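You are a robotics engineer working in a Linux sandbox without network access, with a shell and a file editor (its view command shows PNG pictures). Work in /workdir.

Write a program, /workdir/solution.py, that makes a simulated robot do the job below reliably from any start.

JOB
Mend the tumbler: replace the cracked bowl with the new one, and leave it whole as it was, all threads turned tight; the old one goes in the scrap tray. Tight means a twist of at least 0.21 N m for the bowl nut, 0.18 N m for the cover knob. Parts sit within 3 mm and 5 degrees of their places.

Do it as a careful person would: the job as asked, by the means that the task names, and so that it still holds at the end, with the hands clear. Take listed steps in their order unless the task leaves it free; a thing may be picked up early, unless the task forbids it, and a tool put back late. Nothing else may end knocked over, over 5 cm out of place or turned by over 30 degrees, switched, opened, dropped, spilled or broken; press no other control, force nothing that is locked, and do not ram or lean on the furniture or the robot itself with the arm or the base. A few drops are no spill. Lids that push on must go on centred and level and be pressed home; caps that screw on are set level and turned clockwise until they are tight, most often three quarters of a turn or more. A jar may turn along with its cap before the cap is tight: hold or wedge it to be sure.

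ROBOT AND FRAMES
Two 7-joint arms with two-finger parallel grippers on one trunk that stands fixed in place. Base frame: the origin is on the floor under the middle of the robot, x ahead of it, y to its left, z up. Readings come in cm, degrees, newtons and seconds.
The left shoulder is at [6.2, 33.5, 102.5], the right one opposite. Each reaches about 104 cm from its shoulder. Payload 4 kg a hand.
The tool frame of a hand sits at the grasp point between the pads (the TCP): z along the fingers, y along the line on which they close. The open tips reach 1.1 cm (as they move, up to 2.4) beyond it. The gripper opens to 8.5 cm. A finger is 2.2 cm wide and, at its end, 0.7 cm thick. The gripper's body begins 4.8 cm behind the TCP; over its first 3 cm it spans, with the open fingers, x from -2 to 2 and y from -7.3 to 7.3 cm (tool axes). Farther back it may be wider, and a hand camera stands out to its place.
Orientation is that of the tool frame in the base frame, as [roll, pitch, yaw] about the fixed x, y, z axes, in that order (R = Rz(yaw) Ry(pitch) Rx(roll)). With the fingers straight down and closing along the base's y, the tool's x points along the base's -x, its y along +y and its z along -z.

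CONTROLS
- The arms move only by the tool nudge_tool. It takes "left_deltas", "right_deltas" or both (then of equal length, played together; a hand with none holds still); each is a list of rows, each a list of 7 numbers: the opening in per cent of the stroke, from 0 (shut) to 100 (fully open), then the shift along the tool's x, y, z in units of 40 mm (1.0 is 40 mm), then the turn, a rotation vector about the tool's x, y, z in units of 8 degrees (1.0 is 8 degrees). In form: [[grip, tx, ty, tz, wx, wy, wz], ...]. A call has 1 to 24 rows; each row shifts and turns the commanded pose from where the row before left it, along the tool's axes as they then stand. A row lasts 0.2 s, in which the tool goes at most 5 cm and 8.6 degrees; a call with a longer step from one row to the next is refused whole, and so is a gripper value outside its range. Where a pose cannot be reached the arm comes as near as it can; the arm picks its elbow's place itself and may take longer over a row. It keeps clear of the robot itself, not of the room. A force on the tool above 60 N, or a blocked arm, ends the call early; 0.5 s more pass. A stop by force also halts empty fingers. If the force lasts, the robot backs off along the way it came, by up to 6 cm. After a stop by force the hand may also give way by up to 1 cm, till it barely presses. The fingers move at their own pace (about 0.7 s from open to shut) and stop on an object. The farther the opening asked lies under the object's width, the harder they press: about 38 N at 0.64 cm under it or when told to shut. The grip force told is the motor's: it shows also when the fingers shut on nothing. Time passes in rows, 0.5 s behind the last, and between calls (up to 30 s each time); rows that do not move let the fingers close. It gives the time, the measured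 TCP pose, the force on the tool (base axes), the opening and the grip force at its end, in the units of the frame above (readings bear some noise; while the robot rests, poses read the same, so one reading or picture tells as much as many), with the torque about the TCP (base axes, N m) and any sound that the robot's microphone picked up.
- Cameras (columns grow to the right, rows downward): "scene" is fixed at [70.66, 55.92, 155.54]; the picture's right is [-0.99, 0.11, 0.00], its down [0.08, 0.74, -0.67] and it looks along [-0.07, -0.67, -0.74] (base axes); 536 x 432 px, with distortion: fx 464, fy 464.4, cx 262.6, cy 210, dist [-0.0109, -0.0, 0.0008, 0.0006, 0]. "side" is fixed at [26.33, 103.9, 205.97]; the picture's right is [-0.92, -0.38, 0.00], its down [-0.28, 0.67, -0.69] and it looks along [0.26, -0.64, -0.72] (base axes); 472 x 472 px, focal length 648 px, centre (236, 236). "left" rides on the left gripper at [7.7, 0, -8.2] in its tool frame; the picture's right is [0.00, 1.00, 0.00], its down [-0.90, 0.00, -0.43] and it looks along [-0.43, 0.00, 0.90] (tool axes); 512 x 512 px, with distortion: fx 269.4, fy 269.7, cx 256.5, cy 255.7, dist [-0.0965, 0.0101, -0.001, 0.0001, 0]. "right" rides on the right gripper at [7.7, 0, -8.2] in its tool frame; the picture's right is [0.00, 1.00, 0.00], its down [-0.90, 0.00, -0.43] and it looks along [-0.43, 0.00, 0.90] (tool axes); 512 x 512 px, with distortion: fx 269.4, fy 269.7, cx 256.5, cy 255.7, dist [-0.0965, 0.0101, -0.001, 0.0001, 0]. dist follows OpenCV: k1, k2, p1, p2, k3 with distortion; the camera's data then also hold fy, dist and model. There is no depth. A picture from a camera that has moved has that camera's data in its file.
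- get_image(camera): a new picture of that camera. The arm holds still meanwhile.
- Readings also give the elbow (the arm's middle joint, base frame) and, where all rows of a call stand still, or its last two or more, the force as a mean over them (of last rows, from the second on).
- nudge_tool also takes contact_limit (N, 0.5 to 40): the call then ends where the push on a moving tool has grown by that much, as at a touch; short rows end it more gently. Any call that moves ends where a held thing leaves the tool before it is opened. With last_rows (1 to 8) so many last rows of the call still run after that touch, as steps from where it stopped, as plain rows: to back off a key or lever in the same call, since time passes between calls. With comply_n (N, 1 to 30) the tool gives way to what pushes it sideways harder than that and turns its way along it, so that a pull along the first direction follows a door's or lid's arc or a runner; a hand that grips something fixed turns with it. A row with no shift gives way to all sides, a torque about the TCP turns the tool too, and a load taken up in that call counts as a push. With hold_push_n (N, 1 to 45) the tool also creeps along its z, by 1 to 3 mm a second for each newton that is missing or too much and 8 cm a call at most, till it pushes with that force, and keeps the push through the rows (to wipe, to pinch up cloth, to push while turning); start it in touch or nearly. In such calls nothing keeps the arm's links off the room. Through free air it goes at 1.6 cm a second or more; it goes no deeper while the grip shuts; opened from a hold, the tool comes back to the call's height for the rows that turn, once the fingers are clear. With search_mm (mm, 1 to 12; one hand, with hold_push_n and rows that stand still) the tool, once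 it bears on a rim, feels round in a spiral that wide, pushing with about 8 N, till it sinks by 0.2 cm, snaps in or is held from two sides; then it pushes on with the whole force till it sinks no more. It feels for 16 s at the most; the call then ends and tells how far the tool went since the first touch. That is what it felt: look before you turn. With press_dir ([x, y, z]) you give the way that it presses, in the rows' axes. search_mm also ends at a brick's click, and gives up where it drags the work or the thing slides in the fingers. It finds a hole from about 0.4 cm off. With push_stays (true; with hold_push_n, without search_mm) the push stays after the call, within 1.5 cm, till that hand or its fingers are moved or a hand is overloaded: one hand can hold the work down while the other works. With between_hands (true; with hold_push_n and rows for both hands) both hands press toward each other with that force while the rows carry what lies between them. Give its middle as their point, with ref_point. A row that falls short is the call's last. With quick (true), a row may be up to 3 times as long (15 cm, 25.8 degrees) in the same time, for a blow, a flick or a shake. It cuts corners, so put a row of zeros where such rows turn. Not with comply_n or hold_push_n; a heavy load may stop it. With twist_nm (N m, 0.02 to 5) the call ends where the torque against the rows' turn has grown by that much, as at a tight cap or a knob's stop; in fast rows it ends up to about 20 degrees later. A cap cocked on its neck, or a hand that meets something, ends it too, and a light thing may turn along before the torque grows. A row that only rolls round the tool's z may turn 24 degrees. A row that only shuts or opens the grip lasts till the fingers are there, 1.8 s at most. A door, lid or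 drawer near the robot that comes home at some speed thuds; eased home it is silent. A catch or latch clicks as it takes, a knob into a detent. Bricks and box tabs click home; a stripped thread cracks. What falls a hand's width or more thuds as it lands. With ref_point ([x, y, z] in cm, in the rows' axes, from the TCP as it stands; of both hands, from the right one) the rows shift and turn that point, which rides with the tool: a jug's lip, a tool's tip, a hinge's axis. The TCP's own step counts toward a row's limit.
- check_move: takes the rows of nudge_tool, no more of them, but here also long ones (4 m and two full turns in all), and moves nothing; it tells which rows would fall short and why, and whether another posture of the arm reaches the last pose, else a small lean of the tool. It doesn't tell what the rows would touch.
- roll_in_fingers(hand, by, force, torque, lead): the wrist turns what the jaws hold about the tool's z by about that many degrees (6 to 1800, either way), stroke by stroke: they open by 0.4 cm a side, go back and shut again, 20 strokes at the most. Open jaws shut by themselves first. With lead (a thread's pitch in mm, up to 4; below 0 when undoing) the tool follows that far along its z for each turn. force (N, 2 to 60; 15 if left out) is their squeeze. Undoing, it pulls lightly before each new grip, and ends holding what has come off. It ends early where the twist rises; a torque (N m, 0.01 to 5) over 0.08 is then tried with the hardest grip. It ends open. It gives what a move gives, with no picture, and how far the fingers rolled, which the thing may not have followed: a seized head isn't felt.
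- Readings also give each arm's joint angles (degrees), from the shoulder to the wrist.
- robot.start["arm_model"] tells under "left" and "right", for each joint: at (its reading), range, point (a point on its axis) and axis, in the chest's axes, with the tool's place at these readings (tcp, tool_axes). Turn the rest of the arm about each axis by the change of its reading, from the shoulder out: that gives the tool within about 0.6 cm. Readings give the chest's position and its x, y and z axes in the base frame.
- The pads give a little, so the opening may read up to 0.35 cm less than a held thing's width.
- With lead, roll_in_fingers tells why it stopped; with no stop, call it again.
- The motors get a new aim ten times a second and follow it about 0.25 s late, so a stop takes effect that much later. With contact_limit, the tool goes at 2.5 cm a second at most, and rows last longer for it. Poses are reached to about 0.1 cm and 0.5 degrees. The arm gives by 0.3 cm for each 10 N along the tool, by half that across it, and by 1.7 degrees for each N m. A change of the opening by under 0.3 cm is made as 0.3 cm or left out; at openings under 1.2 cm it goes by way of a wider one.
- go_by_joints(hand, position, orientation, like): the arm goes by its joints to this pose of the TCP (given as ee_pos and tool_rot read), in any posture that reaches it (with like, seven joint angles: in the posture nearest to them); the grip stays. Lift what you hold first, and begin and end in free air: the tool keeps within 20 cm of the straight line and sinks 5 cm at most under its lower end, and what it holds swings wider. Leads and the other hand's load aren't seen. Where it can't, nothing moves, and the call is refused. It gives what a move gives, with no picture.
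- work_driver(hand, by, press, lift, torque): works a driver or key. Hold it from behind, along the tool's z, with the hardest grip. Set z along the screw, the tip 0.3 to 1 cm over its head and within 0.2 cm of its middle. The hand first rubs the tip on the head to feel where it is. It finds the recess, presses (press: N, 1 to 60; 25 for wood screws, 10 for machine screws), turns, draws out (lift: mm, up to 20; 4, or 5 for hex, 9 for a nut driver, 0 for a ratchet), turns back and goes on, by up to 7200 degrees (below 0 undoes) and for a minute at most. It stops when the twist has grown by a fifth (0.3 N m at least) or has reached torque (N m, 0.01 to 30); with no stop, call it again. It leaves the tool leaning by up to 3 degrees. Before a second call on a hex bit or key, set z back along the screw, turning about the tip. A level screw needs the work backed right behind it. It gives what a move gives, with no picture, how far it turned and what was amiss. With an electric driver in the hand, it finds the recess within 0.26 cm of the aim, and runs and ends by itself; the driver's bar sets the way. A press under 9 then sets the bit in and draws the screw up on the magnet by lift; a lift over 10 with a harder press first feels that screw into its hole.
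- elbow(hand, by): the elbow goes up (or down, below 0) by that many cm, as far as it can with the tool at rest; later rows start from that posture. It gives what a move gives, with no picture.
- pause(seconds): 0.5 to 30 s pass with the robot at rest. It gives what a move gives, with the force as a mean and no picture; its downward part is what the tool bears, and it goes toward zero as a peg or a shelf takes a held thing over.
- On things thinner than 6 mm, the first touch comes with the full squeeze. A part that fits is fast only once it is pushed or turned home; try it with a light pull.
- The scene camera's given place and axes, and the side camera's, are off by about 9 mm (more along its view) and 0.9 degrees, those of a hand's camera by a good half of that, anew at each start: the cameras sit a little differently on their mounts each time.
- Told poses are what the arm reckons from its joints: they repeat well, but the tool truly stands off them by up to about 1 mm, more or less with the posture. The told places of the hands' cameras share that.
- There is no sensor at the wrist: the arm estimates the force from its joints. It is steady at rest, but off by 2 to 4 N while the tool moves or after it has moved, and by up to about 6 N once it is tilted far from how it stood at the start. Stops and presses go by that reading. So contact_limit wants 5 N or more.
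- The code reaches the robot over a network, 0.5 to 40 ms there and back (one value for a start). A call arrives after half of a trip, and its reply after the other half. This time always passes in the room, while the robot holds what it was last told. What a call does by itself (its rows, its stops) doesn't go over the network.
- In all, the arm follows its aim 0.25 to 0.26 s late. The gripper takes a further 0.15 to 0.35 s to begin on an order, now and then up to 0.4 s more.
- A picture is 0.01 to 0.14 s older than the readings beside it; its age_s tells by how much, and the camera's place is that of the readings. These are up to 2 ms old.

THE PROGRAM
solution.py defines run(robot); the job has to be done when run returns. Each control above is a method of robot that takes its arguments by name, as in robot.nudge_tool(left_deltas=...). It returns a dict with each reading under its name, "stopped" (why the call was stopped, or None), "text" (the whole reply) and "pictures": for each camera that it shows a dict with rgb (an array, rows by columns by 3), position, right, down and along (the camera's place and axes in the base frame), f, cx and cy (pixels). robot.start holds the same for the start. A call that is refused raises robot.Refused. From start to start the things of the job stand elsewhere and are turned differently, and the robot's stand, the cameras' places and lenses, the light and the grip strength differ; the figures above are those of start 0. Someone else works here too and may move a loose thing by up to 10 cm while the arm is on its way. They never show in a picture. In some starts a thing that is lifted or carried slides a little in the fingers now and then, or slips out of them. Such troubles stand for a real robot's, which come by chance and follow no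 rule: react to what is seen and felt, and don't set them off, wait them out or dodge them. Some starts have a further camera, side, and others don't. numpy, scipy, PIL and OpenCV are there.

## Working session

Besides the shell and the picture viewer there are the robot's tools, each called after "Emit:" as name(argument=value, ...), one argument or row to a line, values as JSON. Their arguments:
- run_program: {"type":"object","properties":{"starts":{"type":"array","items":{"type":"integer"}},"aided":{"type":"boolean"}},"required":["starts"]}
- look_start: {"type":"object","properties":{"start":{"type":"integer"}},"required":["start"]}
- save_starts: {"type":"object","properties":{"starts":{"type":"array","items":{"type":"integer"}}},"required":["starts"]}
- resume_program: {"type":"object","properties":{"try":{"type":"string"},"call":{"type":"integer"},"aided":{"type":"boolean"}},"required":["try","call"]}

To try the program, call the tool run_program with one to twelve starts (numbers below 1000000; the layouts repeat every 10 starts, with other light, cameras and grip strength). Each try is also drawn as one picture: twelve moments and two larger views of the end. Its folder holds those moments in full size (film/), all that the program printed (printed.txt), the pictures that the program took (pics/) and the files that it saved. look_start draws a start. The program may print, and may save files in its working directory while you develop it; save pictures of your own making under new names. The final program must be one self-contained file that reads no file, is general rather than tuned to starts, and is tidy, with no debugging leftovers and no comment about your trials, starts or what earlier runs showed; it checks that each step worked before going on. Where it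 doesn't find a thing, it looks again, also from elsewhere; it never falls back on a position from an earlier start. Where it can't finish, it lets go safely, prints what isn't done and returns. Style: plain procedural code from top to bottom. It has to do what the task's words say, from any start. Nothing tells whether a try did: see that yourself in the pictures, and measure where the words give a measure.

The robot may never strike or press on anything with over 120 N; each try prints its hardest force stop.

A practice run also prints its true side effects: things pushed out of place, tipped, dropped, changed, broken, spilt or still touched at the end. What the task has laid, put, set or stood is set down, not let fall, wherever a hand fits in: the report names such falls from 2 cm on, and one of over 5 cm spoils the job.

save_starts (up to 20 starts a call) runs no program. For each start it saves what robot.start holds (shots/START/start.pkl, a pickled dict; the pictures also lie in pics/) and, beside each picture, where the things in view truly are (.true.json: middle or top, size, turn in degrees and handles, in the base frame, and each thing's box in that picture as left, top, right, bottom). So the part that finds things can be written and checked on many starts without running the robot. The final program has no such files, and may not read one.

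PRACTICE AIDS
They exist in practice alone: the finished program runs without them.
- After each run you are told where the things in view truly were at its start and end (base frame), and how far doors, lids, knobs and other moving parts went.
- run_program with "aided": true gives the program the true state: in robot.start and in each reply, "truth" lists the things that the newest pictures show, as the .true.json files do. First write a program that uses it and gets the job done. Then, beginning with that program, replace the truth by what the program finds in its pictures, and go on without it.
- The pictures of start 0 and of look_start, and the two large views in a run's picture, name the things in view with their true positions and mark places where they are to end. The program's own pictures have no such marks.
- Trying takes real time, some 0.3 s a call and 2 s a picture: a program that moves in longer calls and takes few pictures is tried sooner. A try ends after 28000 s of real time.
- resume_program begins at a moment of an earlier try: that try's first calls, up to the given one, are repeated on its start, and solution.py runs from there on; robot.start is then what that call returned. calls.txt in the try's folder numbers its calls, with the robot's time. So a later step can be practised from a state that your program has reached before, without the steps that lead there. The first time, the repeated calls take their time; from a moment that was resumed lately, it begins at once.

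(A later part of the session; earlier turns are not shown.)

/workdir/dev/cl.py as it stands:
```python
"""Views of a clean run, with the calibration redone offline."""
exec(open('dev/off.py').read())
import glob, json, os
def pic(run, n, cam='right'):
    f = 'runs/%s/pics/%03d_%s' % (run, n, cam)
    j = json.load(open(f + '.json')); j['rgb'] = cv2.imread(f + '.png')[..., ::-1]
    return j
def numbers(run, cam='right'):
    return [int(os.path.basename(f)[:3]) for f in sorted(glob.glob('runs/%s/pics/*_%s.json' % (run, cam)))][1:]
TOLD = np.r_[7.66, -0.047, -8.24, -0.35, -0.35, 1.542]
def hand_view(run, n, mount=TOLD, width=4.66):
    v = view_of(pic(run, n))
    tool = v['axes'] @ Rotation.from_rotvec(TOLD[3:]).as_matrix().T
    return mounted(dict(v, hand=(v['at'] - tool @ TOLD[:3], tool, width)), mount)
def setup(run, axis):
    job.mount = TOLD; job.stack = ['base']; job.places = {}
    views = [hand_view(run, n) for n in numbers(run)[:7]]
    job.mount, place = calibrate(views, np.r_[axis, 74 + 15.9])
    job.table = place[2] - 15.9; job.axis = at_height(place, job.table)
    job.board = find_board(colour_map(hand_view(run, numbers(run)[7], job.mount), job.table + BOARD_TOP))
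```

Emit:
run_program(
  starts=[950640,951751,952862,953973,954084,955195,956206,957317,958428,959539,960646,961750],
)

```text
start 950640: the program ran to its end; ended at 934 s after 443 calls; force stops 0; side effects: none; picture: runs/034_start950640/film.png
truly, at the start (base frame, cm): vibratory tumbler base middle [68.4, -13.7, 84.3], turned -85.0 degrees; new bowl middle [63.5, -35.2, 78.4], turned -175.0 degrees; tumbler cover middle [68.4, -13.7, 91.7], turned -85.0 degrees; cover knob middle [68.4, -13.7, 94.4], turned -85.0 degrees; cracked bowl middle [68.4, -13.7, 87.0], turned -85.0 degrees; scrap tray top [63.1, 14.1, 74.4], turned -96.0 degrees; scrap tray middle [63.1, 14.1, 75.3], turned -96.0 degrees; tumbler parts board middle [66.6, -44.8, 74.4], turned -87.0 degrees
truly, at the end (base frame, cm): vibratory tumbler base middle [68.4, -13.7, 84.3], turned -85.0 degrees; new bowl middle [68.5, -13.6, 87.0], turned -156.0 degrees; spacer washer middle [68.3, -13.7, 89.5], turned -85.0 degrees; tumbler cover middle [68.5, -13.6, 91.7], turned -85.0 degrees; bowl nut middle [68.4, -13.7, 90.7], turned -92.0 degrees; cover knob middle [68.4, -13.7, 94.4], turned -126.0 degrees; cracked bowl middle [63.4, 13.8, 77.9], turned -63.0 degrees; scrap tray top [63.1, 14.1, 74.4], turned -96.0 degrees; tumbler parts board middle [66.6, -44.8, 74.4], turned -87.0 degrees
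The nut is tight: 0.36 N m.
The knob is tight: 0.48 N m.
The tumbler is mended and the cracked bowl is in the tray.

start 951751: the program ran to its end; ended at 940 s after 452 calls; force stops 0; side effects: none; picture: runs/034_start951751/film.png
truly, at the start (base frame, cm): vibratory tumbler base middle [70.2, -12.1, 84.3], turned -34.0 degrees; new bowl middle [58.8, -52.4, 78.4], turned 60.0 degrees; tumbler cover middle [70.2, -12.1, 91.7], turned -34.0 degrees; cover knob middle [70.2, -12.1, 94.4], turned -34.0 degrees; cracked bowl middle [70.2, -12.1, 87.0], turned -34.0 degrees; scrap tray top [70.6, 15.6, 74.4], turned -86.0 degrees; scrap tray middle [70.6, 15.6, 75.3], turned -86.0 degrees; tumbler parts board middle [68.2, -42.8, 74.4], turned -88.0 degrees
truly, at the end (base frame, cm): vibratory tumbler base middle [70.2, -12.1, 84.3], turned -34.0 degrees; new bowl middle [70.3, -12.1, 87.0], turned 97.0 degrees; spacer washer middle [70.3, -12.1, 89.5], turned -34.0 degrees; tumbler cover middle [70.3, -12.1, 91.7], turned -34.0 degrees; bowl nut middle [70.2, -12.1, 90.7], turned 22.0 degrees; cover knob middle [70.2, -12.1, 94.4], turned -4.0 degrees; cracked bowl middle [70.7, 15.4, 77.9], turned -15.0 degrees; scrap tray top [70.6, 15.6, 74.4], turned -86.0 degrees; tumbler parts board middle [68.2, -42.8, 74.4], turned -88.0 degrees
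The nut is tight: 0.27 N m.
The knob is tight: 0.32 N m.
The tumbler is mended and the cracked bowl is in the tray.

start 952862: the program ran to its end; ended at 957 s after 490 calls; force stops 0; side effects: none; picture: runs/034_start952862/film.png
truly, at the start (base frame, cm): vibratory tumbler base middle [66.4, -14.6, 84.3], turned -105.0 degrees; new bowl middle [73.7, -40.1, 78.4], turned 81.0 degrees; tumbler cover middle [66.4, -14.6, 91.7], turned -105.0 degrees; cover knob middle [66.4, -14.6, 94.4], turned -105.0 degrees; cracked bowl middle [66.4, -14.6, 87.0], turned -105.0 degrees; scrap tray top [71.1, 11.3, 74.4], turned -77.0 degrees; scrap tray middle [71.1, 11.3, 75.3], turned -77.0 degrees
truly, at the end (base frame, cm): vibratory tumbler base middle [66.4, -14.5, 84.3], turned -105.0 degrees; new bowl middle [66.5, -14.5, 87.0], turned 104.0 degrees; spacer washer middle [66.4, -14.5, 89.5], turned -105.0 degrees; tumbler cover middle [66.5, -14.5, 91.7], turned -104.0 degrees; bowl nut middle [66.4, -14.5, 90.7], turned -50.0 degrees; cover knob middle [66.4, -14.5, 94.4], turned -78.0 degrees; cracked bowl middle [71.0, 11.4, 77.9], turned -87.0 degrees; scrap tray top [71.1, 11.3, 74.4], turned -77.0 degrees; tumbler parts board middle [72.9, -42.8, 74.4], turned -81.0 degrees
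The nut is tight: 0.30 N m.
The knob is tight: 0.31 N m.
The tumbler is mended and the cracked bowl is in the tray.

start 953973: the program ran to its end; ended at 918 s after 437 calls; force stops 0; side effects: none; picture: runs/034_start953973/film.png
truly, at the start (base frame, cm): vibratory tumbler base middle [69.8, -11.2, 84.3], turned -93.0 degrees; new bowl middle [59.2, -40.1, 78.4], turned 66.0 degrees; tumbler cover middle [69.8, -11.2, 91.7], turned -93.0 degrees; cover knob middle [69.8, -11.2, 94.4], turned -93.0 degrees; cracked bowl middle [69.8, -11.2, 87.0], turned -93.0 degrees; scrap tray top [64.3, 13.9, 74.4], turned -86.0 degrees
truly, at the end (base frame, cm): vibratory tumbler base middle [69.8, -11.2, 84.3], turned -93.0 degrees; new bowl middle [69.8, -11.2, 87.0], turned 92.0 degrees; spacer washer middle [69.9, -11.2, 89.5], turned -93.0 degrees; tumbler cover middle [69.9, -11.2, 91.7], turned -93.0 degrees; cover knob middle [69.8, -11.2, 94.4], turned -66.0 degrees; cracked bowl middle [64.6, 14.0, 77.9], turned -74.0 degrees; scrap tray top [64.3, 13.9, 74.4], turned -86.0 degrees; tumbler parts board middle [67.9, -38.3, 74.4], turned -85.0 degrees
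The nut is tight: 0.31 N m.
The knob is tight: 0.33 N m.
The tumbler is mended and the cracked bowl is in the tray.

start 954084: the program ran to its end; ended at 949 s after 472 calls; force stops 0; side effects: none; picture: runs/034_start954084/film.png
truly, at the start (base frame, cm): vibratory tumbler base middle [62.0, -6.6, 84.3], turned -57.0 degrees; new bowl middle [58.9, -31.7, 78.4], turned -91.0 degrees; tumbler cover middle [62.0, -6.6, 91.7], turned -57.0 degrees; cover knob middle [62.0, -6.6, 94.4], turned -57.0 degrees; cracked bowl middle [62.0, -6.6, 87.0], turned -57.0 degrees; scrap tray top [63.6, 16.8, 74.4], turned -98.0 degrees; scrap tray middle [63.6, 16.8, 75.3], turned -98.0 degrees
truly, at the end (base frame, cm): vibratory tumbler base middle [62.0, -6.6, 84.3], turned -57.0 degrees; new bowl middle [62.1, -6.6, 87.0], turned -68.0 degrees; tumbler cover middle [62.1, -6.5, 91.7], turned -57.0 degrees; bowl nut middle [62.0, -6.6, 90.7], turned 2.0 degrees; cover knob middle [62.0, -6.6, 94.4], turned -36.0 degrees; cracked bowl middle [64.0, 17.3, 77.9], turned -38.0 degrees; scrap tray top [63.6, 16.8, 74.4], turned -98.0 degrees; tumbler parts board middle [69.7, -38.5, 74.4], turned -89.0 degrees
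Setback: the nut slipped out of the fingers.
The nut is tight: 0.31 N m.
The knob is tight: 0.40 N m.
The tumbler is mended and the cracked bowl is in the tray.

start 955195: the program ran to its end; ended at 1054 s after 513 calls; force stops 0; side effects: none; picture: runs/034_start955195/film.png
truly, at the start (base frame, cm): vibratory tumbler base middle [68.0, -18.4, 84.3], turned -88.0 degrees; new bowl middle [65.5, -57.7, 78.4], turned 103.0 degrees; tumbler cover middle [68.0, -18.4, 91.7], turned -88.0 degrees; cover knob middle [68.0, -18.4, 94.4], turned -88.0 degrees; cracked bowl middle [68.0, -18.4, 87.0], turned -88.0 degrees; scrap tray top [75.5, 11.7, 74.4], turned -86.0 degrees
truly, at the end (base frame, cm): vibratory tumbler base middle [68.0, -18.4, 84.3], turned -88.0 degrees; new bowl middle [68.1, -18.3, 87.0], turned 139.0 degrees; spacer washer middle [68.1, -18.3, 89.5], turned -88.0 degrees; tumbler cover middle [68.1, -18.4, 91.7], turned -88.0 degrees; bowl nut middle [68.0, -18.4, 90.7], turned -106.0 degrees; cover knob middle [68.0, -18.4, 94.4], turned -71.0 degrees; cracked bowl middle [75.4, 11.5, 77.9], turned -69.0 degrees; scrap tray top [75.5, 11.7, 74.4], turned -86.0 degrees; tumbler parts board middle [73.5, -47.2, 74.4], turned -91.0 degrees
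Setback: the nut slipped out of the fingers.
The nut is tight: 0.35 N m.
The knob is tight: 0.48 N m.
The tumbler is mended and the cracked bowl is in the tray.

start 956206: the program ran to its end; ended at 956 s after 462 calls; force stops 0; side effects: none; picture: runs/034_start956206/film.png
truly, at the start (base frame, cm): vibratory tumbler base middle [68.3, -15.9, 84.3], turned -68.0 degrees; new bowl middle [63.3, -49.5, 78.4], turned 43.0 degrees; tumbler cover middle [68.3, -15.9, 91.7], turned -68.0 degrees; cover knob middle [68.3, -15.9, 94.4], turned -68.0 degrees; cracked bowl middle [68.3, -15.9, 87.0], turned -68.0 degrees; scrap tray top [72.9, 10.3, 74.4], turned -115.0 degrees
truly, at the end (base frame, cm): vibratory tumbler base middle [68.3, -15.9, 84.3], turned -68.0 degrees; new bowl middle [68.4, -15.9, 87.0], turned 75.0 degrees; spacer washer middle [68.4, -15.8, 89.5], turned -68.0 degrees; tumbler cover middle [68.4, -15.9, 91.7], turned -64.0 degrees; cover knob middle [68.3, -15.9, 94.4], turned 171.0 degrees; cracked bowl middle [72.6, 10.3, 77.9], turned -50.0 degrees; scrap tray top [72.9, 10.3, 74.4], turned -115.0 degrees; tumbler parts board middle [72.7, -47.5, 74.4], turned -84.0 degrees
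The nut is tight: 0.29 N m.
Setback: the fingers did not close on the cover.
The knob is tight: 0.40 N m.
The tumbler is mended and the cracked bowl is in the tray.

start 957317: the program ran to its end; ended at 1010 s after 508 calls; force stops 0; side effects: none; picture: runs/034_start957317/film.png
truly, at the start (base frame, cm): vibratory tumbler base middle [61.5, -4.3, 84.3], turned -107.0 degrees; new bowl middle [63.0, -42.3, 78.4], turned -53.0 degrees; tumbler cover middle [61.5, -4.3, 91.7], turned -107.0 degrees; cover knob middle [61.5, -4.3, 94.4], turned -107.0 degrees; cracked bowl middle [61.5, -4.3, 87.0], turned -107.0 degrees; scrap tray top [63.5, 20.8, 74.4], turned -73.0 degrees
truly, at the end (base frame, cm): vibratory tumbler base middle [61.5, -4.3, 84.3], turned -106.0 degrees; new bowl middle [61.6, -4.2, 87.0], turned -16.0 degrees; spacer washer middle [61.5, -4.3, 89.5], turned -106.0 degrees; tumbler cover middle [61.6, -4.2, 91.7], turned -98.0 degrees; bowl nut middle [61.5, -4.3, 90.7], turned -109.0 degrees; cover knob middle [61.5, -4.3, 94.4], turned -78.0 degrees; cracked bowl middle [63.4, 21.1, 77.9], turned -91.0 degrees; scrap tray top [63.5, 20.8, 74.4], turned -73.0 degrees; tumbler parts board middle [67.0, -33.9, 74.4], turned -89.0 degrees
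Setback: the nut slipped out of the fingers.
The nut is tight: 0.34 N m.
Setback: the cover slipped out of the fingers.
The knob is tight: 0.35 N m.
The tumbler is mended and the cracked bowl is in the tray.

start 958428: the program ran to its end; ended at 905 s after 423 calls; force stops 0; side effects: none; picture: runs/034_start958428/film.png
truly, at the start (base frame, cm): vibratory tumbler base middle [69.5, -13.2, 84.3], turned -88.0 degrees; new bowl middle [74.2, -36.9, 78.4], turned 132.0 degrees; tumbler cover middle [69.5, -13.2, 91.7], turned -88.0 degrees; cover knob middle [69.5, -13.2, 94.4], turned -88.0 degrees; cracked bowl middle [69.5, -13.2, 87.0], turned -88.0 degrees; scrap tray top [71.5, 10.7, 74.4], turned -83.0 degrees
truly, at the end (base frame, cm): vibratory tumbler base middle [69.4, -13.2, 84.3], turned -99.0 degrees; new bowl middle [69.3, -13.2, 87.0], turned 141.0 degrees; spacer washer middle [69.3, -13.2, 89.5], turned -99.0 degrees; tumbler cover middle [69.4, -13.3, 91.7], turned -99.0 degrees; bowl nut middle [69.4, -13.2, 90.7], turned -48.0 degrees; cover knob middle [69.4, -13.2, 94.4], turned -81.0 degrees; cracked bowl middle [71.7, 10.7, 77.9], turned -72.0 degrees; scrap tray top [71.5, 10.7, 74.4], turned -83.0 degrees; tumbler parts board middle [72.9, -45.5, 74.4], turned -91.0 degrees
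The nut is tight: 0.33 N m.
The knob is tight: 0.46 N m.
The tumbler is mended and the cracked bowl is in the tray.

start 959539: the program ran to its end; ended at 961 s after 482 calls; force stops 0; side effects: none; picture: runs/034_start959539/film.png
truly, at the start (base frame, cm): vibratory tumbler base middle [67.9, -15.7, 84.3], turned -123.0 degrees; new bowl middle [65.0, -52.0, 78.4], turned -141.0 degrees; tumbler cover middle [67.9, -15.7, 91.7], turned -123.0 degrees; cover knob middle [67.9, -15.7, 94.4], turned -123.0 degrees; cracked bowl middle [67.9, -15.7, 87.0], turned -123.0 degrees; scrap tray top [75.4, 8.4, 74.4], turned -94.0 degrees
truly, at the end (base frame, cm): vibratory tumbler base middle [67.9, -15.6, 84.3], turned -123.0 degrees; new bowl middle [68.0, -15.6, 87.0], turned -108.0 degrees; spacer washer middle [67.9, -15.6, 89.5], turned -93.0 degrees; tumbler cover middle [68.0, -15.6, 91.7], turned -123.0 degrees; cover knob middle [67.9, -15.6, 94.4], turned -80.0 degrees; cracked bowl middle [75.4, 8.5, 77.9], turned -108.0 degrees; scrap tray top [75.4, 8.4, 74.4], turned -94.0 degrees; tumbler parts board middle [72.5, -42.1, 74.4], turned -93.0 degrees
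Setback: the knob slipped out of the fingers.
The nut is tight: 0.27 N m.
The knob is tight: 0.40 N m.
The tumbler is mended and the cracked bowl is in the tray.

start 960646: the program ran to its end; ended at 998 s after 504 calls; force stops 0; side effects: none; picture: runs/034_start960646/film.png
truly, at the start (base frame, cm): vibratory tumbler base middle [68.3, -15.9, 84.3], turned -68.0 degrees; new bowl middle [63.3, -49.6, 78.4], turned 43.0 degrees; tumbler cover middle [68.3, -15.9, 91.7], turned -68.0 degrees; cover knob middle [68.3, -15.9, 94.4], turned -68.0 degrees; cracked bowl middle [68.3, -15.9, 87.0], turned -68.0 degrees; scrap tray top [72.9, 10.2, 74.4], turned -115.0 degrees; scrap tray middle [72.9, 10.2, 75.3], turned -115.0 degrees
truly, at the end (base frame, cm): vibratory tumbler base middle [68.3, -15.9, 84.3], turned -68.0 degrees; new bowl middle [68.5, -15.9, 87.0], turned 75.0 degrees; spacer washer middle [68.3, -15.9, 89.5], turned 22.0 degrees; tumbler cover middle [68.4, -15.9, 91.7], turned -67.0 degrees; cover knob middle [68.3, -15.9, 94.4], turned -45.0 degrees; cracked bowl middle [73.0, 10.2, 77.9], turned -50.0 degrees; scrap tray top [72.9, 10.2, 74.4], turned -115.0 degrees; tumbler parts board middle [72.7, -47.6, 74.4], turned -84.0 degrees
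Setback: the fingers did not close on the washer.
Setback: the washer lay awkwardly and is laid down afresh.
The nut is tight: 0.29 N m.
The knob is tight: 0.40 N m.
The tumbler is mended and the cracked bowl is in the tray.

start 961750: the program ran to its end; ended at 1039 s after 398 calls; force stops 0; side effects: none; picture: runs/034_start961750/film.png
truly, at the start (base frame, cm): vibratory tumbler base middle [68.4, -13.6, 84.3], turned -85.0 degrees; new bowl middle [63.5, -35.1, 78.4], turned -175.0 degrees; tumbler cover middle [68.4, -13.6, 91.7], turned -85.0 degrees; cover knob middle [68.4, -13.6, 94.4], turned -85.0 degrees; cracked bowl middle [68.4, -13.6, 87.0], turned -85.0 degrees; scrap tray top [63.1, 14.2, 74.4], turned -96.0 degrees; scrap tray middle [63.1, 14.2, 75.3], turned -96.0 degrees
truly, at the end (base frame, cm): vibratory tumbler base middle [68.4, -13.6, 84.3], turned -85.0 degrees; new bowl middle [63.5, -35.1, 78.4], turned -175.0 degrees; tumbler cover middle [60.0, -53.0, 76.7], turned -122.0 degrees; bowl nut middle [68.4, -65.9, 74.7], turned -39.0 degrees; cover knob middle [74.1, -46.0, 75.8], turned -22.0 degrees; cracked bowl middle [68.4, -13.6, 87.0], turned -85.0 degrees; scrap tray top [63.1, 14.2, 74.4], turned -96.0 degrees; tumbler parts board middle [66.6, -44.8, 74.4], turned -87.0 degrees
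Setback: the washer slipped out of the fingers.
Setback: the fingers met something above the washer.
Setback: the washer is nowhere to be seen.
Setback: the arm fell short of its aim.
Setback: the arm fell short of its aim.
Setback: the washer is nowhere to be seen.
Setback: the washer is nowhere to be seen.
Setback: the washer is nowhere to be seen.
Not done: take off the washer; take off the cracked bowl; put the cracked bowl in the tray; put on the new bowl; put on the washer; screw the nut tight; put on the cover; screw the knob tight; check that the cracked bowl is still in the tray.
```

```bash
cd /workdir && cmp solution.py dev/clean_034.py && echo same && ls runs | grep ^034_ && R=($(ls runs|grep ^034_)); python3 dev/t20.py v/a.png ${R[@]:0:6}; python3 dev/t20.py v/b.png ${R[@]:6:6}; cat runs/034_start961750/printed.txt
```

```text
same
034_start950640
034_start951751
034_start952862
034_start953973
034_start954084
034_start955195
034_start956206
034_start957317
034_start958428
034_start959539
034_start960646
034_start961750
Setback: the washer slipped out of the fingers.
Setback: the fingers met something above the washer.
Setback: the washer is nowhere to be seen.
Setback: the arm fell short of its aim.
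Setback: the arm fell short of its aim.
Setback: the washer is nowhere to be seen.
Setback: the washer is nowhere to be seen.
Setback: the washer is nowhere to be seen.
Not done: take off the washer; take off the cracked bowl; put the cracked bowl in the tray; put on the new bowl; put on the washer; screw the nut tight; put on the cover; screw the knob tight; check that the cracked bowl is still in the tray.
```

View /workdir/v/a.png

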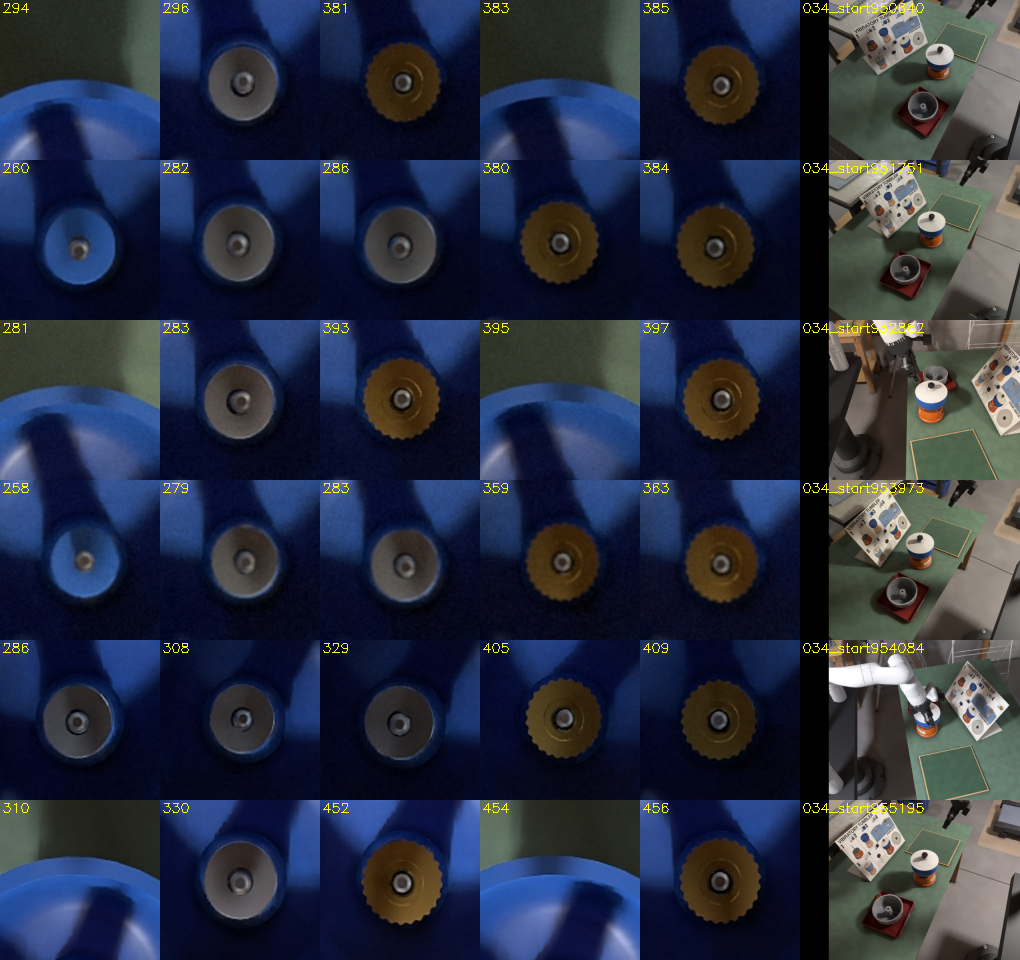

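View /workdir/v/b.png

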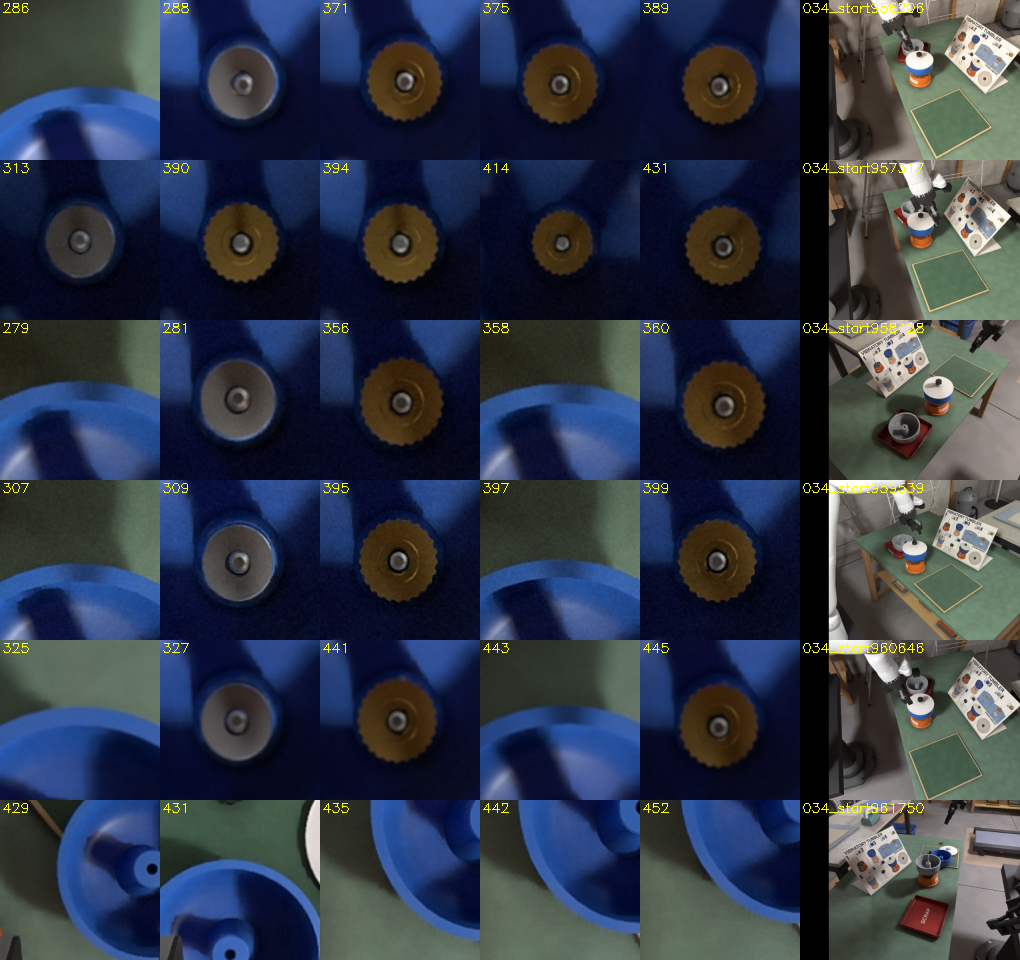

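```bash
cd /workdir && cat dev/t29.py; sed -n 150,330p runs/034_start961750/calls.txt | cut -c1-150; ls runs/034_start961750 runs/034_start961750/film
```

```text
exec(open('dev/cl.py').read())
run, lo, count = sys.argv[1], int(sys.argv[2]), int(sys.argv[3])
ns = [n for n in numbers(run) if n >= lo][:count]
ims = []
for n in ns:
    v = hand_view(run, n)
    im = cv2.resize(v['rgb'][:400, 56:456, ::-1].astype(np.uint8), (215, 215), interpolation=cv2.INTER_AREA)
    im = (255 * (im / 255) ** 0.8).astype(np.uint8)
    cv2.putText(im, '%d %s' % (n, ','.join('%d' % round(c) for c in v['hand'][0])), (3, 14), 0, 0.5, (0, 255, 255), 1); ims.append(im)
sheet(ims, 6, sys.argv[4])
150 368.0 s get_image
151 369.4 s nudge_tool
152 369.4 s get_image
153 373.2 s nudge_tool
154 374.5 s nudge_tool
155 377.6 s nudge_tool
156 379.4 s nudge_tool
157 380.5 s nudge_tool
158 381.6 s nudge_tool
159 383.7 s nudge_tool
160 386.0 s go_by_joints
161 386.0 s get_image
162 388.3 s go_by_joints
163 392.8 s nudge_tool
164 392.8 s get_image
165 394.2 s nudge_tool
166 394.2 s get_image
167 396.6 s nudge_tool
168 396.6 s get_image
169 403.3 s nudge_tool
170 403.3 s get_image
171 410.3 s nudge_tool
172 410.3 s get_image
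173 416.0 s nudge_tool
174 416.0 s get_image
175 421.8 s nudge_tool
176 421.8 s get_image
177 427.6 s nudge_tool
178 427.6 s get_image
179 433.6 s nudge_tool
180 433.6 s get_image
181 439.8 s nudge_tool
182 439.8 s get_image
183 445.6 s nudge_tool
184 445.7 s get_image
185 452.8 s nudge_tool
186 452.8 s get_image
187 458.1 s nudge_tool
188 458.1 s get_image
189 465.8 s nudge_tool
190 465.8 s get_image
191 471.9 s nudge_tool
192 474.6 s nudge_tool
193 474.6 s get_image
194 479.6 s nudge_tool
195 479.6 s get_image
196 484.9 s nudge_tool
197 484.9 s get_image
198 489.7 s nudge_tool
199 491.2 s nudge_tool
200 491.2 s get_image
201 497.0 s nudge_tool
202 500.1 s nudge_tool
203 500.8 s nudge_tool
204 502.8 s nudge_tool
205 504.1 s nudge_tool
206 505.6 s nudge_tool
207 508.1 s nudge_tool
208 510.5 s go_by_joints
209 510.5 s get_image
210 512.9 s go_by_joints
211 517.2 s nudge_tool
212 517.2 s get_image
213 518.6 s nudge_tool
214 518.6 s get_image
215 520.2 s nudge_tool
216 520.2 s get_image
217 526.6 s nudge_tool
218 526.6 s get_image
219 531.9 s nudge_tool
220 531.9 s get_image
221 538.3 s nudge_tool
222 538.3 s get_image
223 543.6 s nudge_tool
224 543.6 s get_image
225 550.7 s nudge_tool
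226 550.7 s get_image
227 556.6 s nudge_tool
228 556.7 s get_image
229 561.8 s nudge_tool
230 561.8 s get_image
231 569.4 s nudge_tool
232 569.4 s get_image
233 574.8 s nudge_tool
234 574.8 s get_image
235 583.4 s nudge_tool
236 583.5 s get_image
237 588.9 s nudge_tool
238 588.9 s get_image
239 596.3 s nudge_tool
240 596.3 s get_image
241 603.1 s nudge_tool
242 605.2 s go_by_joints
243 605.2 s get_image
244 607.4 s go_by_joints
245 613.4 s nudge_tool
246 613.4 s get_image
247 614.8 s nudge_tool
248 614.8 s get_image
249 617.2 s nudge_tool
250 617.2 s get_image
251 623.5 s nudge_tool
252 623.5 s get_image
253 628.5 s nudge_tool
254 628.5 s get_image
255 634.8 s nudge_tool
256 634.8 s get_image
257 641.1 s nudge_tool
258 641.1 s get_image
259 647.3 s nudge_tool
260 647.3 s get_image
261 654.7 s nudge_tool
262 654.8 s get_image
263 661.0 s nudge_tool
264 662.1 s nudge_tool
265 663.0 s nudge_tool
266 663.9 s nudge_tool
267 667.5 s nudge_tool
268 669.8 s go_by_joints
269 669.8 s get_image
270 672.2 s go_by_joints
271 676.9 s nudge_tool
272 676.9 s get_image
273 678.4 s nudge_tool
274 678.4 s get_image
275 680.0 s nudge_tool
276 680.0 s get_image
277 686.2 s nudge_tool
278 686.2 s get_image
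279 692.2 s nudge_tool
280 692.2 s get_image
281 698.8 s nudge_tool
282 698.8 s get_image
283 704.4 s nudge_tool
284 704.4 s get_image
285 711.6 s nudge_tool
286 711.6 s get_image
287 719.8 s nudge_tool
288 720.8 s nudge_tool
289 721.7 s nudge_tool
290 722.7 s nudge_tool
291 725.0 s nudge_tool
292 726.9 s nudge_tool
293 729.2 s go_by_joints
294 729.2 s get_image
295 731.6 s go_by_joints
296 736.2 s nudge_tool
297 736.2 s get_image
298 737.7 s nudge_tool
299 737.7 s get_image
300 739.7 s nudge_tool
301 739.7 s get_image
302 745.9 s nudge_tool
303 745.9 s get_image
304 751.6 s nudge_tool
305 751.6 s get_image
306 757.9 s nudge_tool
307 757.9 s get_image
308 764.8 s nudge_tool
309 764.8 s get_image
310 771.5 s nudge_tool
311 771.6 s get_image
312 777.7 s nudge_tool
313 777.7 s get_image
314 785.0 s nudge_tool
315 785.0 s get_image
316 793.2 s nudge_tool
317 793.2 s get_image
318 801.8 s nudge_tool
319 801.8 s get_image
320 811.1 s nudge_tool
321 811.1 s get_image
322 816.7 s nudge_tool
323 816.7 s get_image
324 823.9 s nudge_tool
325 826.2 s go_by_joints
326 826.2 s get_image
327 828.5 s go_by_joints
328 833.9 s nudge_tool
329 833.9 s get_image
330 835.5 s nudge_tool
runs/034_start961750:
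calls.txt
film
film.png
pics
printed.txt
solution.py

runs/034_start961750/film:
00_0s.png
01_40s.png
02_80s.png
03_121s.png
04_176s.png
05_247s.png
06_313s.png
07_434s.png
08_603s.png
09_758s.png
10_890s.png
11_1039s.png
```

```bash
cd /workdir && cat dev/p4_task.py
```

```text
# ---------------------------------------------------------------- threads

def regrip(name, turn, rise=0.0):
    """Opens, rolls to this turn, and takes the threaded part again, which stands this far over its seat."""
    set_opening(AJAR)
    roll_to(turn)
    job.idle_torques.append(job.reading['right_wrist_torque'][2])
    tool = facing(job.axis, 0, turn)
    go(grasp_point(name, job.axis + (PARTS[name]['seat'] + rise) * UP, tool), tool, within=0.3)
    shut_on(name)


def comes_free(name):
    """Tries with two light pulls whether the gripped part is off its thread; if it is, the hand holds it."""
    z = tool_pose()[0][2]
    for rise in (0.1, 0.35):
        feel_to(job.aim[0][2] + 0.3, pace=0.15, force=7)
        if tool_pose()[0][2] < z + rise:
            return False
    tcp, tool = tool_pose()
    take_hold(name, tcp - grasp_point(name, np.zeros(3), tool))
    return True


def unscrew(name, rise):
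    """Turns the part, which stands this far over its seat, off its thread, and ends holding it."""
    lead = THREAD_PITCH * STROKE / 360
    for _ in range(14):
        regrip(name, -STROKE / 2, rise)
        roll_to(STROKE / 2, follow_thread=True)
        rise = min(rise + lead, THREAD_LENGTH)
        if rise + lead > THREAD_LENGTH and comes_free(name):
            return
    raise Setback(f'the {name} does not come off its thread')


def felt_twist():
    """The torque about the upright, in N m, that turns the hand back, less what is read with empty fingers."""
    return job.reading['right_wrist_torque'][2] - np.mean(job.idle_torques[-16:])


def tighten(name):
    """Turns on in small steps till their mean twist is well over the one needed. Tells whether it came to that.

    The pads slip on the part at a twist that the thread bears, so it cannot be overdone.
    """
    regrip(name, 90)
    twists = []
    while len(twists) < 4 or (np.mean(twists[-8:]) > 0.12 and len(twists) < 24):
        roll_to(hand_turn() - 8)
        twists.append(felt_twist())
        if len(twists) >= 12 and min(np.mean(twists[-8:]), np.mean(twists[-4:])) > PARTS[name]['twist'] + 0.04:
            print(f'The {name} is tight: {np.mean(twists[-8:]):.2f} N m.')
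            return True
    return False


def screw_on(name):
    """Turns the gripped part, which bears on the top of its thread, down till it is tight."""
    for stroke in range(24):
        ran_free = roll_to(-STROKE / 2, follow_thread=True, twist_nm=0.25) and felt_twist() < 0.18
        if not ran_free and tighten(name):
            return
        if stroke == 1 and comes_free(name):
            raise Setback(f'the {name} did not catch its thread')
        regrip(name, STROKE / 2)
    raise Setback(f'the {name} does not get tight')


# ---------------------------------------------------------------- the steps of the job

def find_tumbler(name):
    """Brings both arms to their stations, finds the tumbler by its cover, and calibrates the camera on it."""
    reading = job.reading
    steps = rows_between(np.array(reading['left_ee_pos']), orientation(reading['left_tool_rot']),
                         WATCH[0], orientation(WATCH[1]), 4.0)
    job.robot.nudge_tool(left_deltas=as_deltas(steps[:24], 100))
    if job.axis is not None:
        withdraw()
    set_opening(OPEN)
    views = [survey()]
    level = TABLE_HEIGHT + PARTS[name]['seat']
    places = circles(views[0], name, level, level)
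    poses = [match(views[0], name, upright(place), 1.0, AT_ANY_HEIGHT) for place in places]
    poses = [pose for pose in poses if pose is not None]
    if not poses:
        raise Setback('the tumbler is not to be seen')
    job.axis = at_height(poses[0], TABLE_HEIGHT)
    heading = facing(job.axis)
    for out, aside, height, tilt, turn in ((-5, 0, 27, 30, 0), (-5, -4, 26, 0, 140), (-5, 4, 26, 0, 45),
                                           (-2, -4, 25, 0, -50), (0, 0, 25, 0, -145), (0, 0, 25, 0, 0)):
        go(job.axis + heading @ [out, aside, -height], facing(job.axis, tilt, turn))
        views.append(look())
    mount, place = calibrate(views, at_height(job.axis, level))
    if min(support(mounted(view, mount), name, upright(place)) for view in views) < 0.5:
        raise Setback('the views of the cover do not agree')
    job.mount, job.table = mount, place[2] - PARTS[name]['seat']
    job.axis = job.lost_at = at_height(place, job.table)


def lift_off(name, pose):
    """Takes the part that is on the rod into the hand."""
    rise = pose[2] - job.table - PARTS[name]['seat']
    rise *= rise > 0.3
    place = job.axis + (PARTS[name]['seat'] + rise) * UP
    reach_round(name, grip_on(name, upright(place), PARTS[name]['tilt']))
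    if 'twist' in PARTS[name] and rise < THREAD_LENGTH + 0.5:
        unscrew(name, min(rise, THREAD_LENGTH))
    else:
        shut_on(name)
        take_hold(name, place)


def tip_over(name, pose):
    """Takes a small part that lies on its side or upside down, and lays it down nearly a quarter turn further on.

    One that lies on its side where the hand has no room for that is only carried into the open.
    """
    job.spot = free_spot(name, tilts=[TIP_FROM, TIP_TO])
    grip = rolling = best_grip(name, pose)
    if lean_of(pose) < 100:
        rolling = best_grip(name, pose, [(turn_towards(pose[3:5], pose) + 90) % 180 - 90])
    has_room = rolling is grip or (not job.obstacles and rolling.room.min() > min(grip.room.min(), 0) - 0.1)
    take(name, rolling if has_room else grip, SHUT if has_room else 0)
    tipped = min(job.tilt + TIP_TO - TIP_FROM, TIP_TO)
    job.tilt = max(job.tilt, TIP_FROM)
    carry_to(job.spot)
    if has_room:
        job.tilt = tipped
        job.hold = -grasp_point(name, np.zeros(3), facing(job.spot, tipped)) @ facing(job.spot, tipped)
    lay_down()


def pick_up(name):
    """Finds the part where it lies and takes it into the hand. Tells whether it is held as usual."""
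    pose = locate(name)
    bowl = bowl_round(pose) if is_small(name) else None
    if bowl in job.stack:
        for part in job.stack[:0:-1]:
            set_aside(part)
        job.lost_at = job.places[bowl]
        raise Setback(f'the {name} lay in the {bowl}, which had to come off the rod')
    other = in_the_way(name, pose)
    if other:
        job.spot = free_spot(other, [(pose, 9)])
        pick_up(other)
        lay_down()
        job.lost_at = pose[:3]
        raise Setback(f'the {other} stood too near the {name} and had to be moved')
    for _ in range(4):
        if lean_of(pose) > 80:
            tip_over(name, pose)
            pose = locate(name)
    if lean_of(pose) > 80:
        raise Setback(f'the {name} does not come to lie the right way up')
    level = min(bench_levels(), key=lambda z: abs(z - pose[2]))
    lies_flat = abs(pose[2] - level) < 0.25 and lean_of(pose) < 3
    if lies_flat:
        pose = upright(at_height(pose, level))
    take(name, best_grip(name, pose))
    if lean_of(pose) > 3:
        carry_to(pose[:3])
    return lies_flat and job.tilt == PARTS[name]['tilt']


def set_aside(name):
    """Takes the part off the tumbler, or up from where it fell, and lays it down, unless that has been done."""
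    if name in job.places:
        return
    map_bench()
    job.spot = choose_spot(name)
    pose = on_rod(name)
    if pose is not None:
        lift_off(name, pose)
    elif name in job.stack:
        raise Setback(f'the {name} is not to be seen on the tumbler')
    else:
        pick_up(name)
        job.spot = choose_spot(name)
    lay_down()


def scrap(name):
    """Sees to it that the old bowl stands in the tray."""
    set_aside(name)
    for _ in range(3):
        map_bench()
        job.spot = choose_spot(name)
        pose = locate(name)
        if apart(pose, job.spot) < 3 and pose[2] < job.spot[2] + 0.6:
            return
        pick_up(name)
        lay_down()
    raise Setback(f'the {name} does not stay in the tray')


def slide_onto_rod(name):
    """Lowers the held part down the rod onto its seat or its thread. Where it bears on the tip, it feels round."""
    taken = seen_hold()
    if apart(taken, job.hold) > 0.3:
        raise Setback(f'the {name} does not sit squarely in the fingers')
    carry_to(job.axis, within=EXACTLY)
    seat = job.table + PARTS[name]['seat'] + (THREAD_LENGTH if 'twist' in PARTS[name] else 0)
    for probe in range(11):
        above = lower_onto(seat)
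        if above < -0.45:
            break
        if above < 0.45 or (above < PARTS[name]['headroom'] and np.linalg.norm(seen_hold() - taken) > 0.2):
            if probe > 1 and 'twist' in PARTS[name]:
                job.axis = at_height(held_place(), job.table)
            job.held, job.lost_at = None, job.axis
            return
        feel_to(tool_pose()[0][2] + 0.6)
        aside = 0.1 * np.sqrt(probe) * np.array([np.cos(2.4 * probe), np.sin(2.4 * probe), 0])
        tool = facing(job.axis, job.tilt)
        go(at_height(job.axis + aside - tool @ job.hold, job.aim[0][2]), tool, within=EXACTLY)
    raise Setback(f'the {name} did not go down onto its seat')


def put_on(name):
    """Puts the part in its place on the tumbler, tightens it if it has a thread, and checks how it sits."""
    set_aside(name)
    for part in ASSEMBLY[:ASSEMBLY.index(name)]:
        if part not in job.stack:
            put_on(part)
    find_rod()
    job.spot = job.places[name]
    if not pick_up(name):
        job.spot = free_spot(name)
        raise Setback(f'the {name} lay awkwardly and is laid down afresh')
    job.spot = held_place()
    slide_onto_rod(name)
    if 'twist' in PARTS[name]:
        screw_on(name)
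    let_go()
    job.stack.append(name)
    pose = on_rod(name)
    if pose is None or pose[2] > job.table + PARTS[name]['seat'] + 0.35 or apart(pose, job.axis) > 0.3:
        job.stack.remove(name)
        raise Setback(f'the {name} does not sit in its place')
    if name == 'nut':
        job.axis = at_height(pose, job.table)


def free_the_hand():
    """Lays down what the hand holds, at another spot if need be, and opens it."""
    for attempt in range(4):
        try:
            if job.held and attempt:
                job.obstacles.append((job.spot, 4, 0))
                job.spot = free_spot(job.held)
            if job.held:
                lay_down()
        except (Setback, job.robot.Refused) as reason:
            print(f'Setback: {reason}.')
    let_down()


def persist(step, name):
    """Does a step, beginning it again after a setback. Tells whether it was done."""
    for job.attempt in range(8):
        try:
            step(name)
            return True
        except (Setback, job.robot.Refused) as reason:
            print(f'Setback: {reason}.')
            free_the_hand()
    return False


STEPS = [(find_tumbler, 'cover', 'find the tumbler'),
         (set_aside, 'knob', 'unscrew the knob'),
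         (set_aside, 'cover', 'take off the cover'),
         (set_aside, 'nut', 'unscrew the nut'),
         (set_aside, 'washer', 'take off the washer'),
         (set_aside, 'old bowl', 'take off the cracked bowl'),
         (scrap, 'old bowl', 'put the cracked bowl in the tray'),
         (put_on, 'new bowl', 'put on the new bowl'),
         (put_on, 'washer', 'put on the washer'),
         (put_on, 'nut', 'screw the nut tight'),
         (put_on, 'cover', 'put on the cover'),
         (put_on, 'knob', 'screw the knob tight'),
         (scrap, 'old bowl', 'check that the cracked bowl is still in the tray')]


def begin(robot):
    vars(job).update(robot=robot, reading=robot.start, opening=100, attempt=0, idle_torques=[],
                     table=TABLE_HEIGHT, axis=None, tray=None, board=None, places={}, obstacles=[],
                     held=None, hold=None, held_width=0, tilt=0, spot=None, fallen=None, lost_at=None,
                     stack=['base', 'old bowl', 'washer', 'nut', 'cover', 'knob'])
    tcp, tool = job.aim = tool_pose()
    told = view_of(robot.start['pictures']['right'])
    job.mount = np.r_[(told['at'] - tcp) @ tool, Rotation.from_matrix(tool.T @ told['axes']).as_rotvec()]


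def run(robot):
    begin(robot)
    for index, (step, name, _) in enumerate(STEPS):
        if not persist(step, name):
            print('Not done: ' + '; '.join(words for _, _, words in STEPS[index:]) + '.')
            break
    else:
        print('The tumbler is mended and the cracked bowl is in the tray.')
    if job.axis is not None:
        persist(lambda _: withdraw(), None)
```

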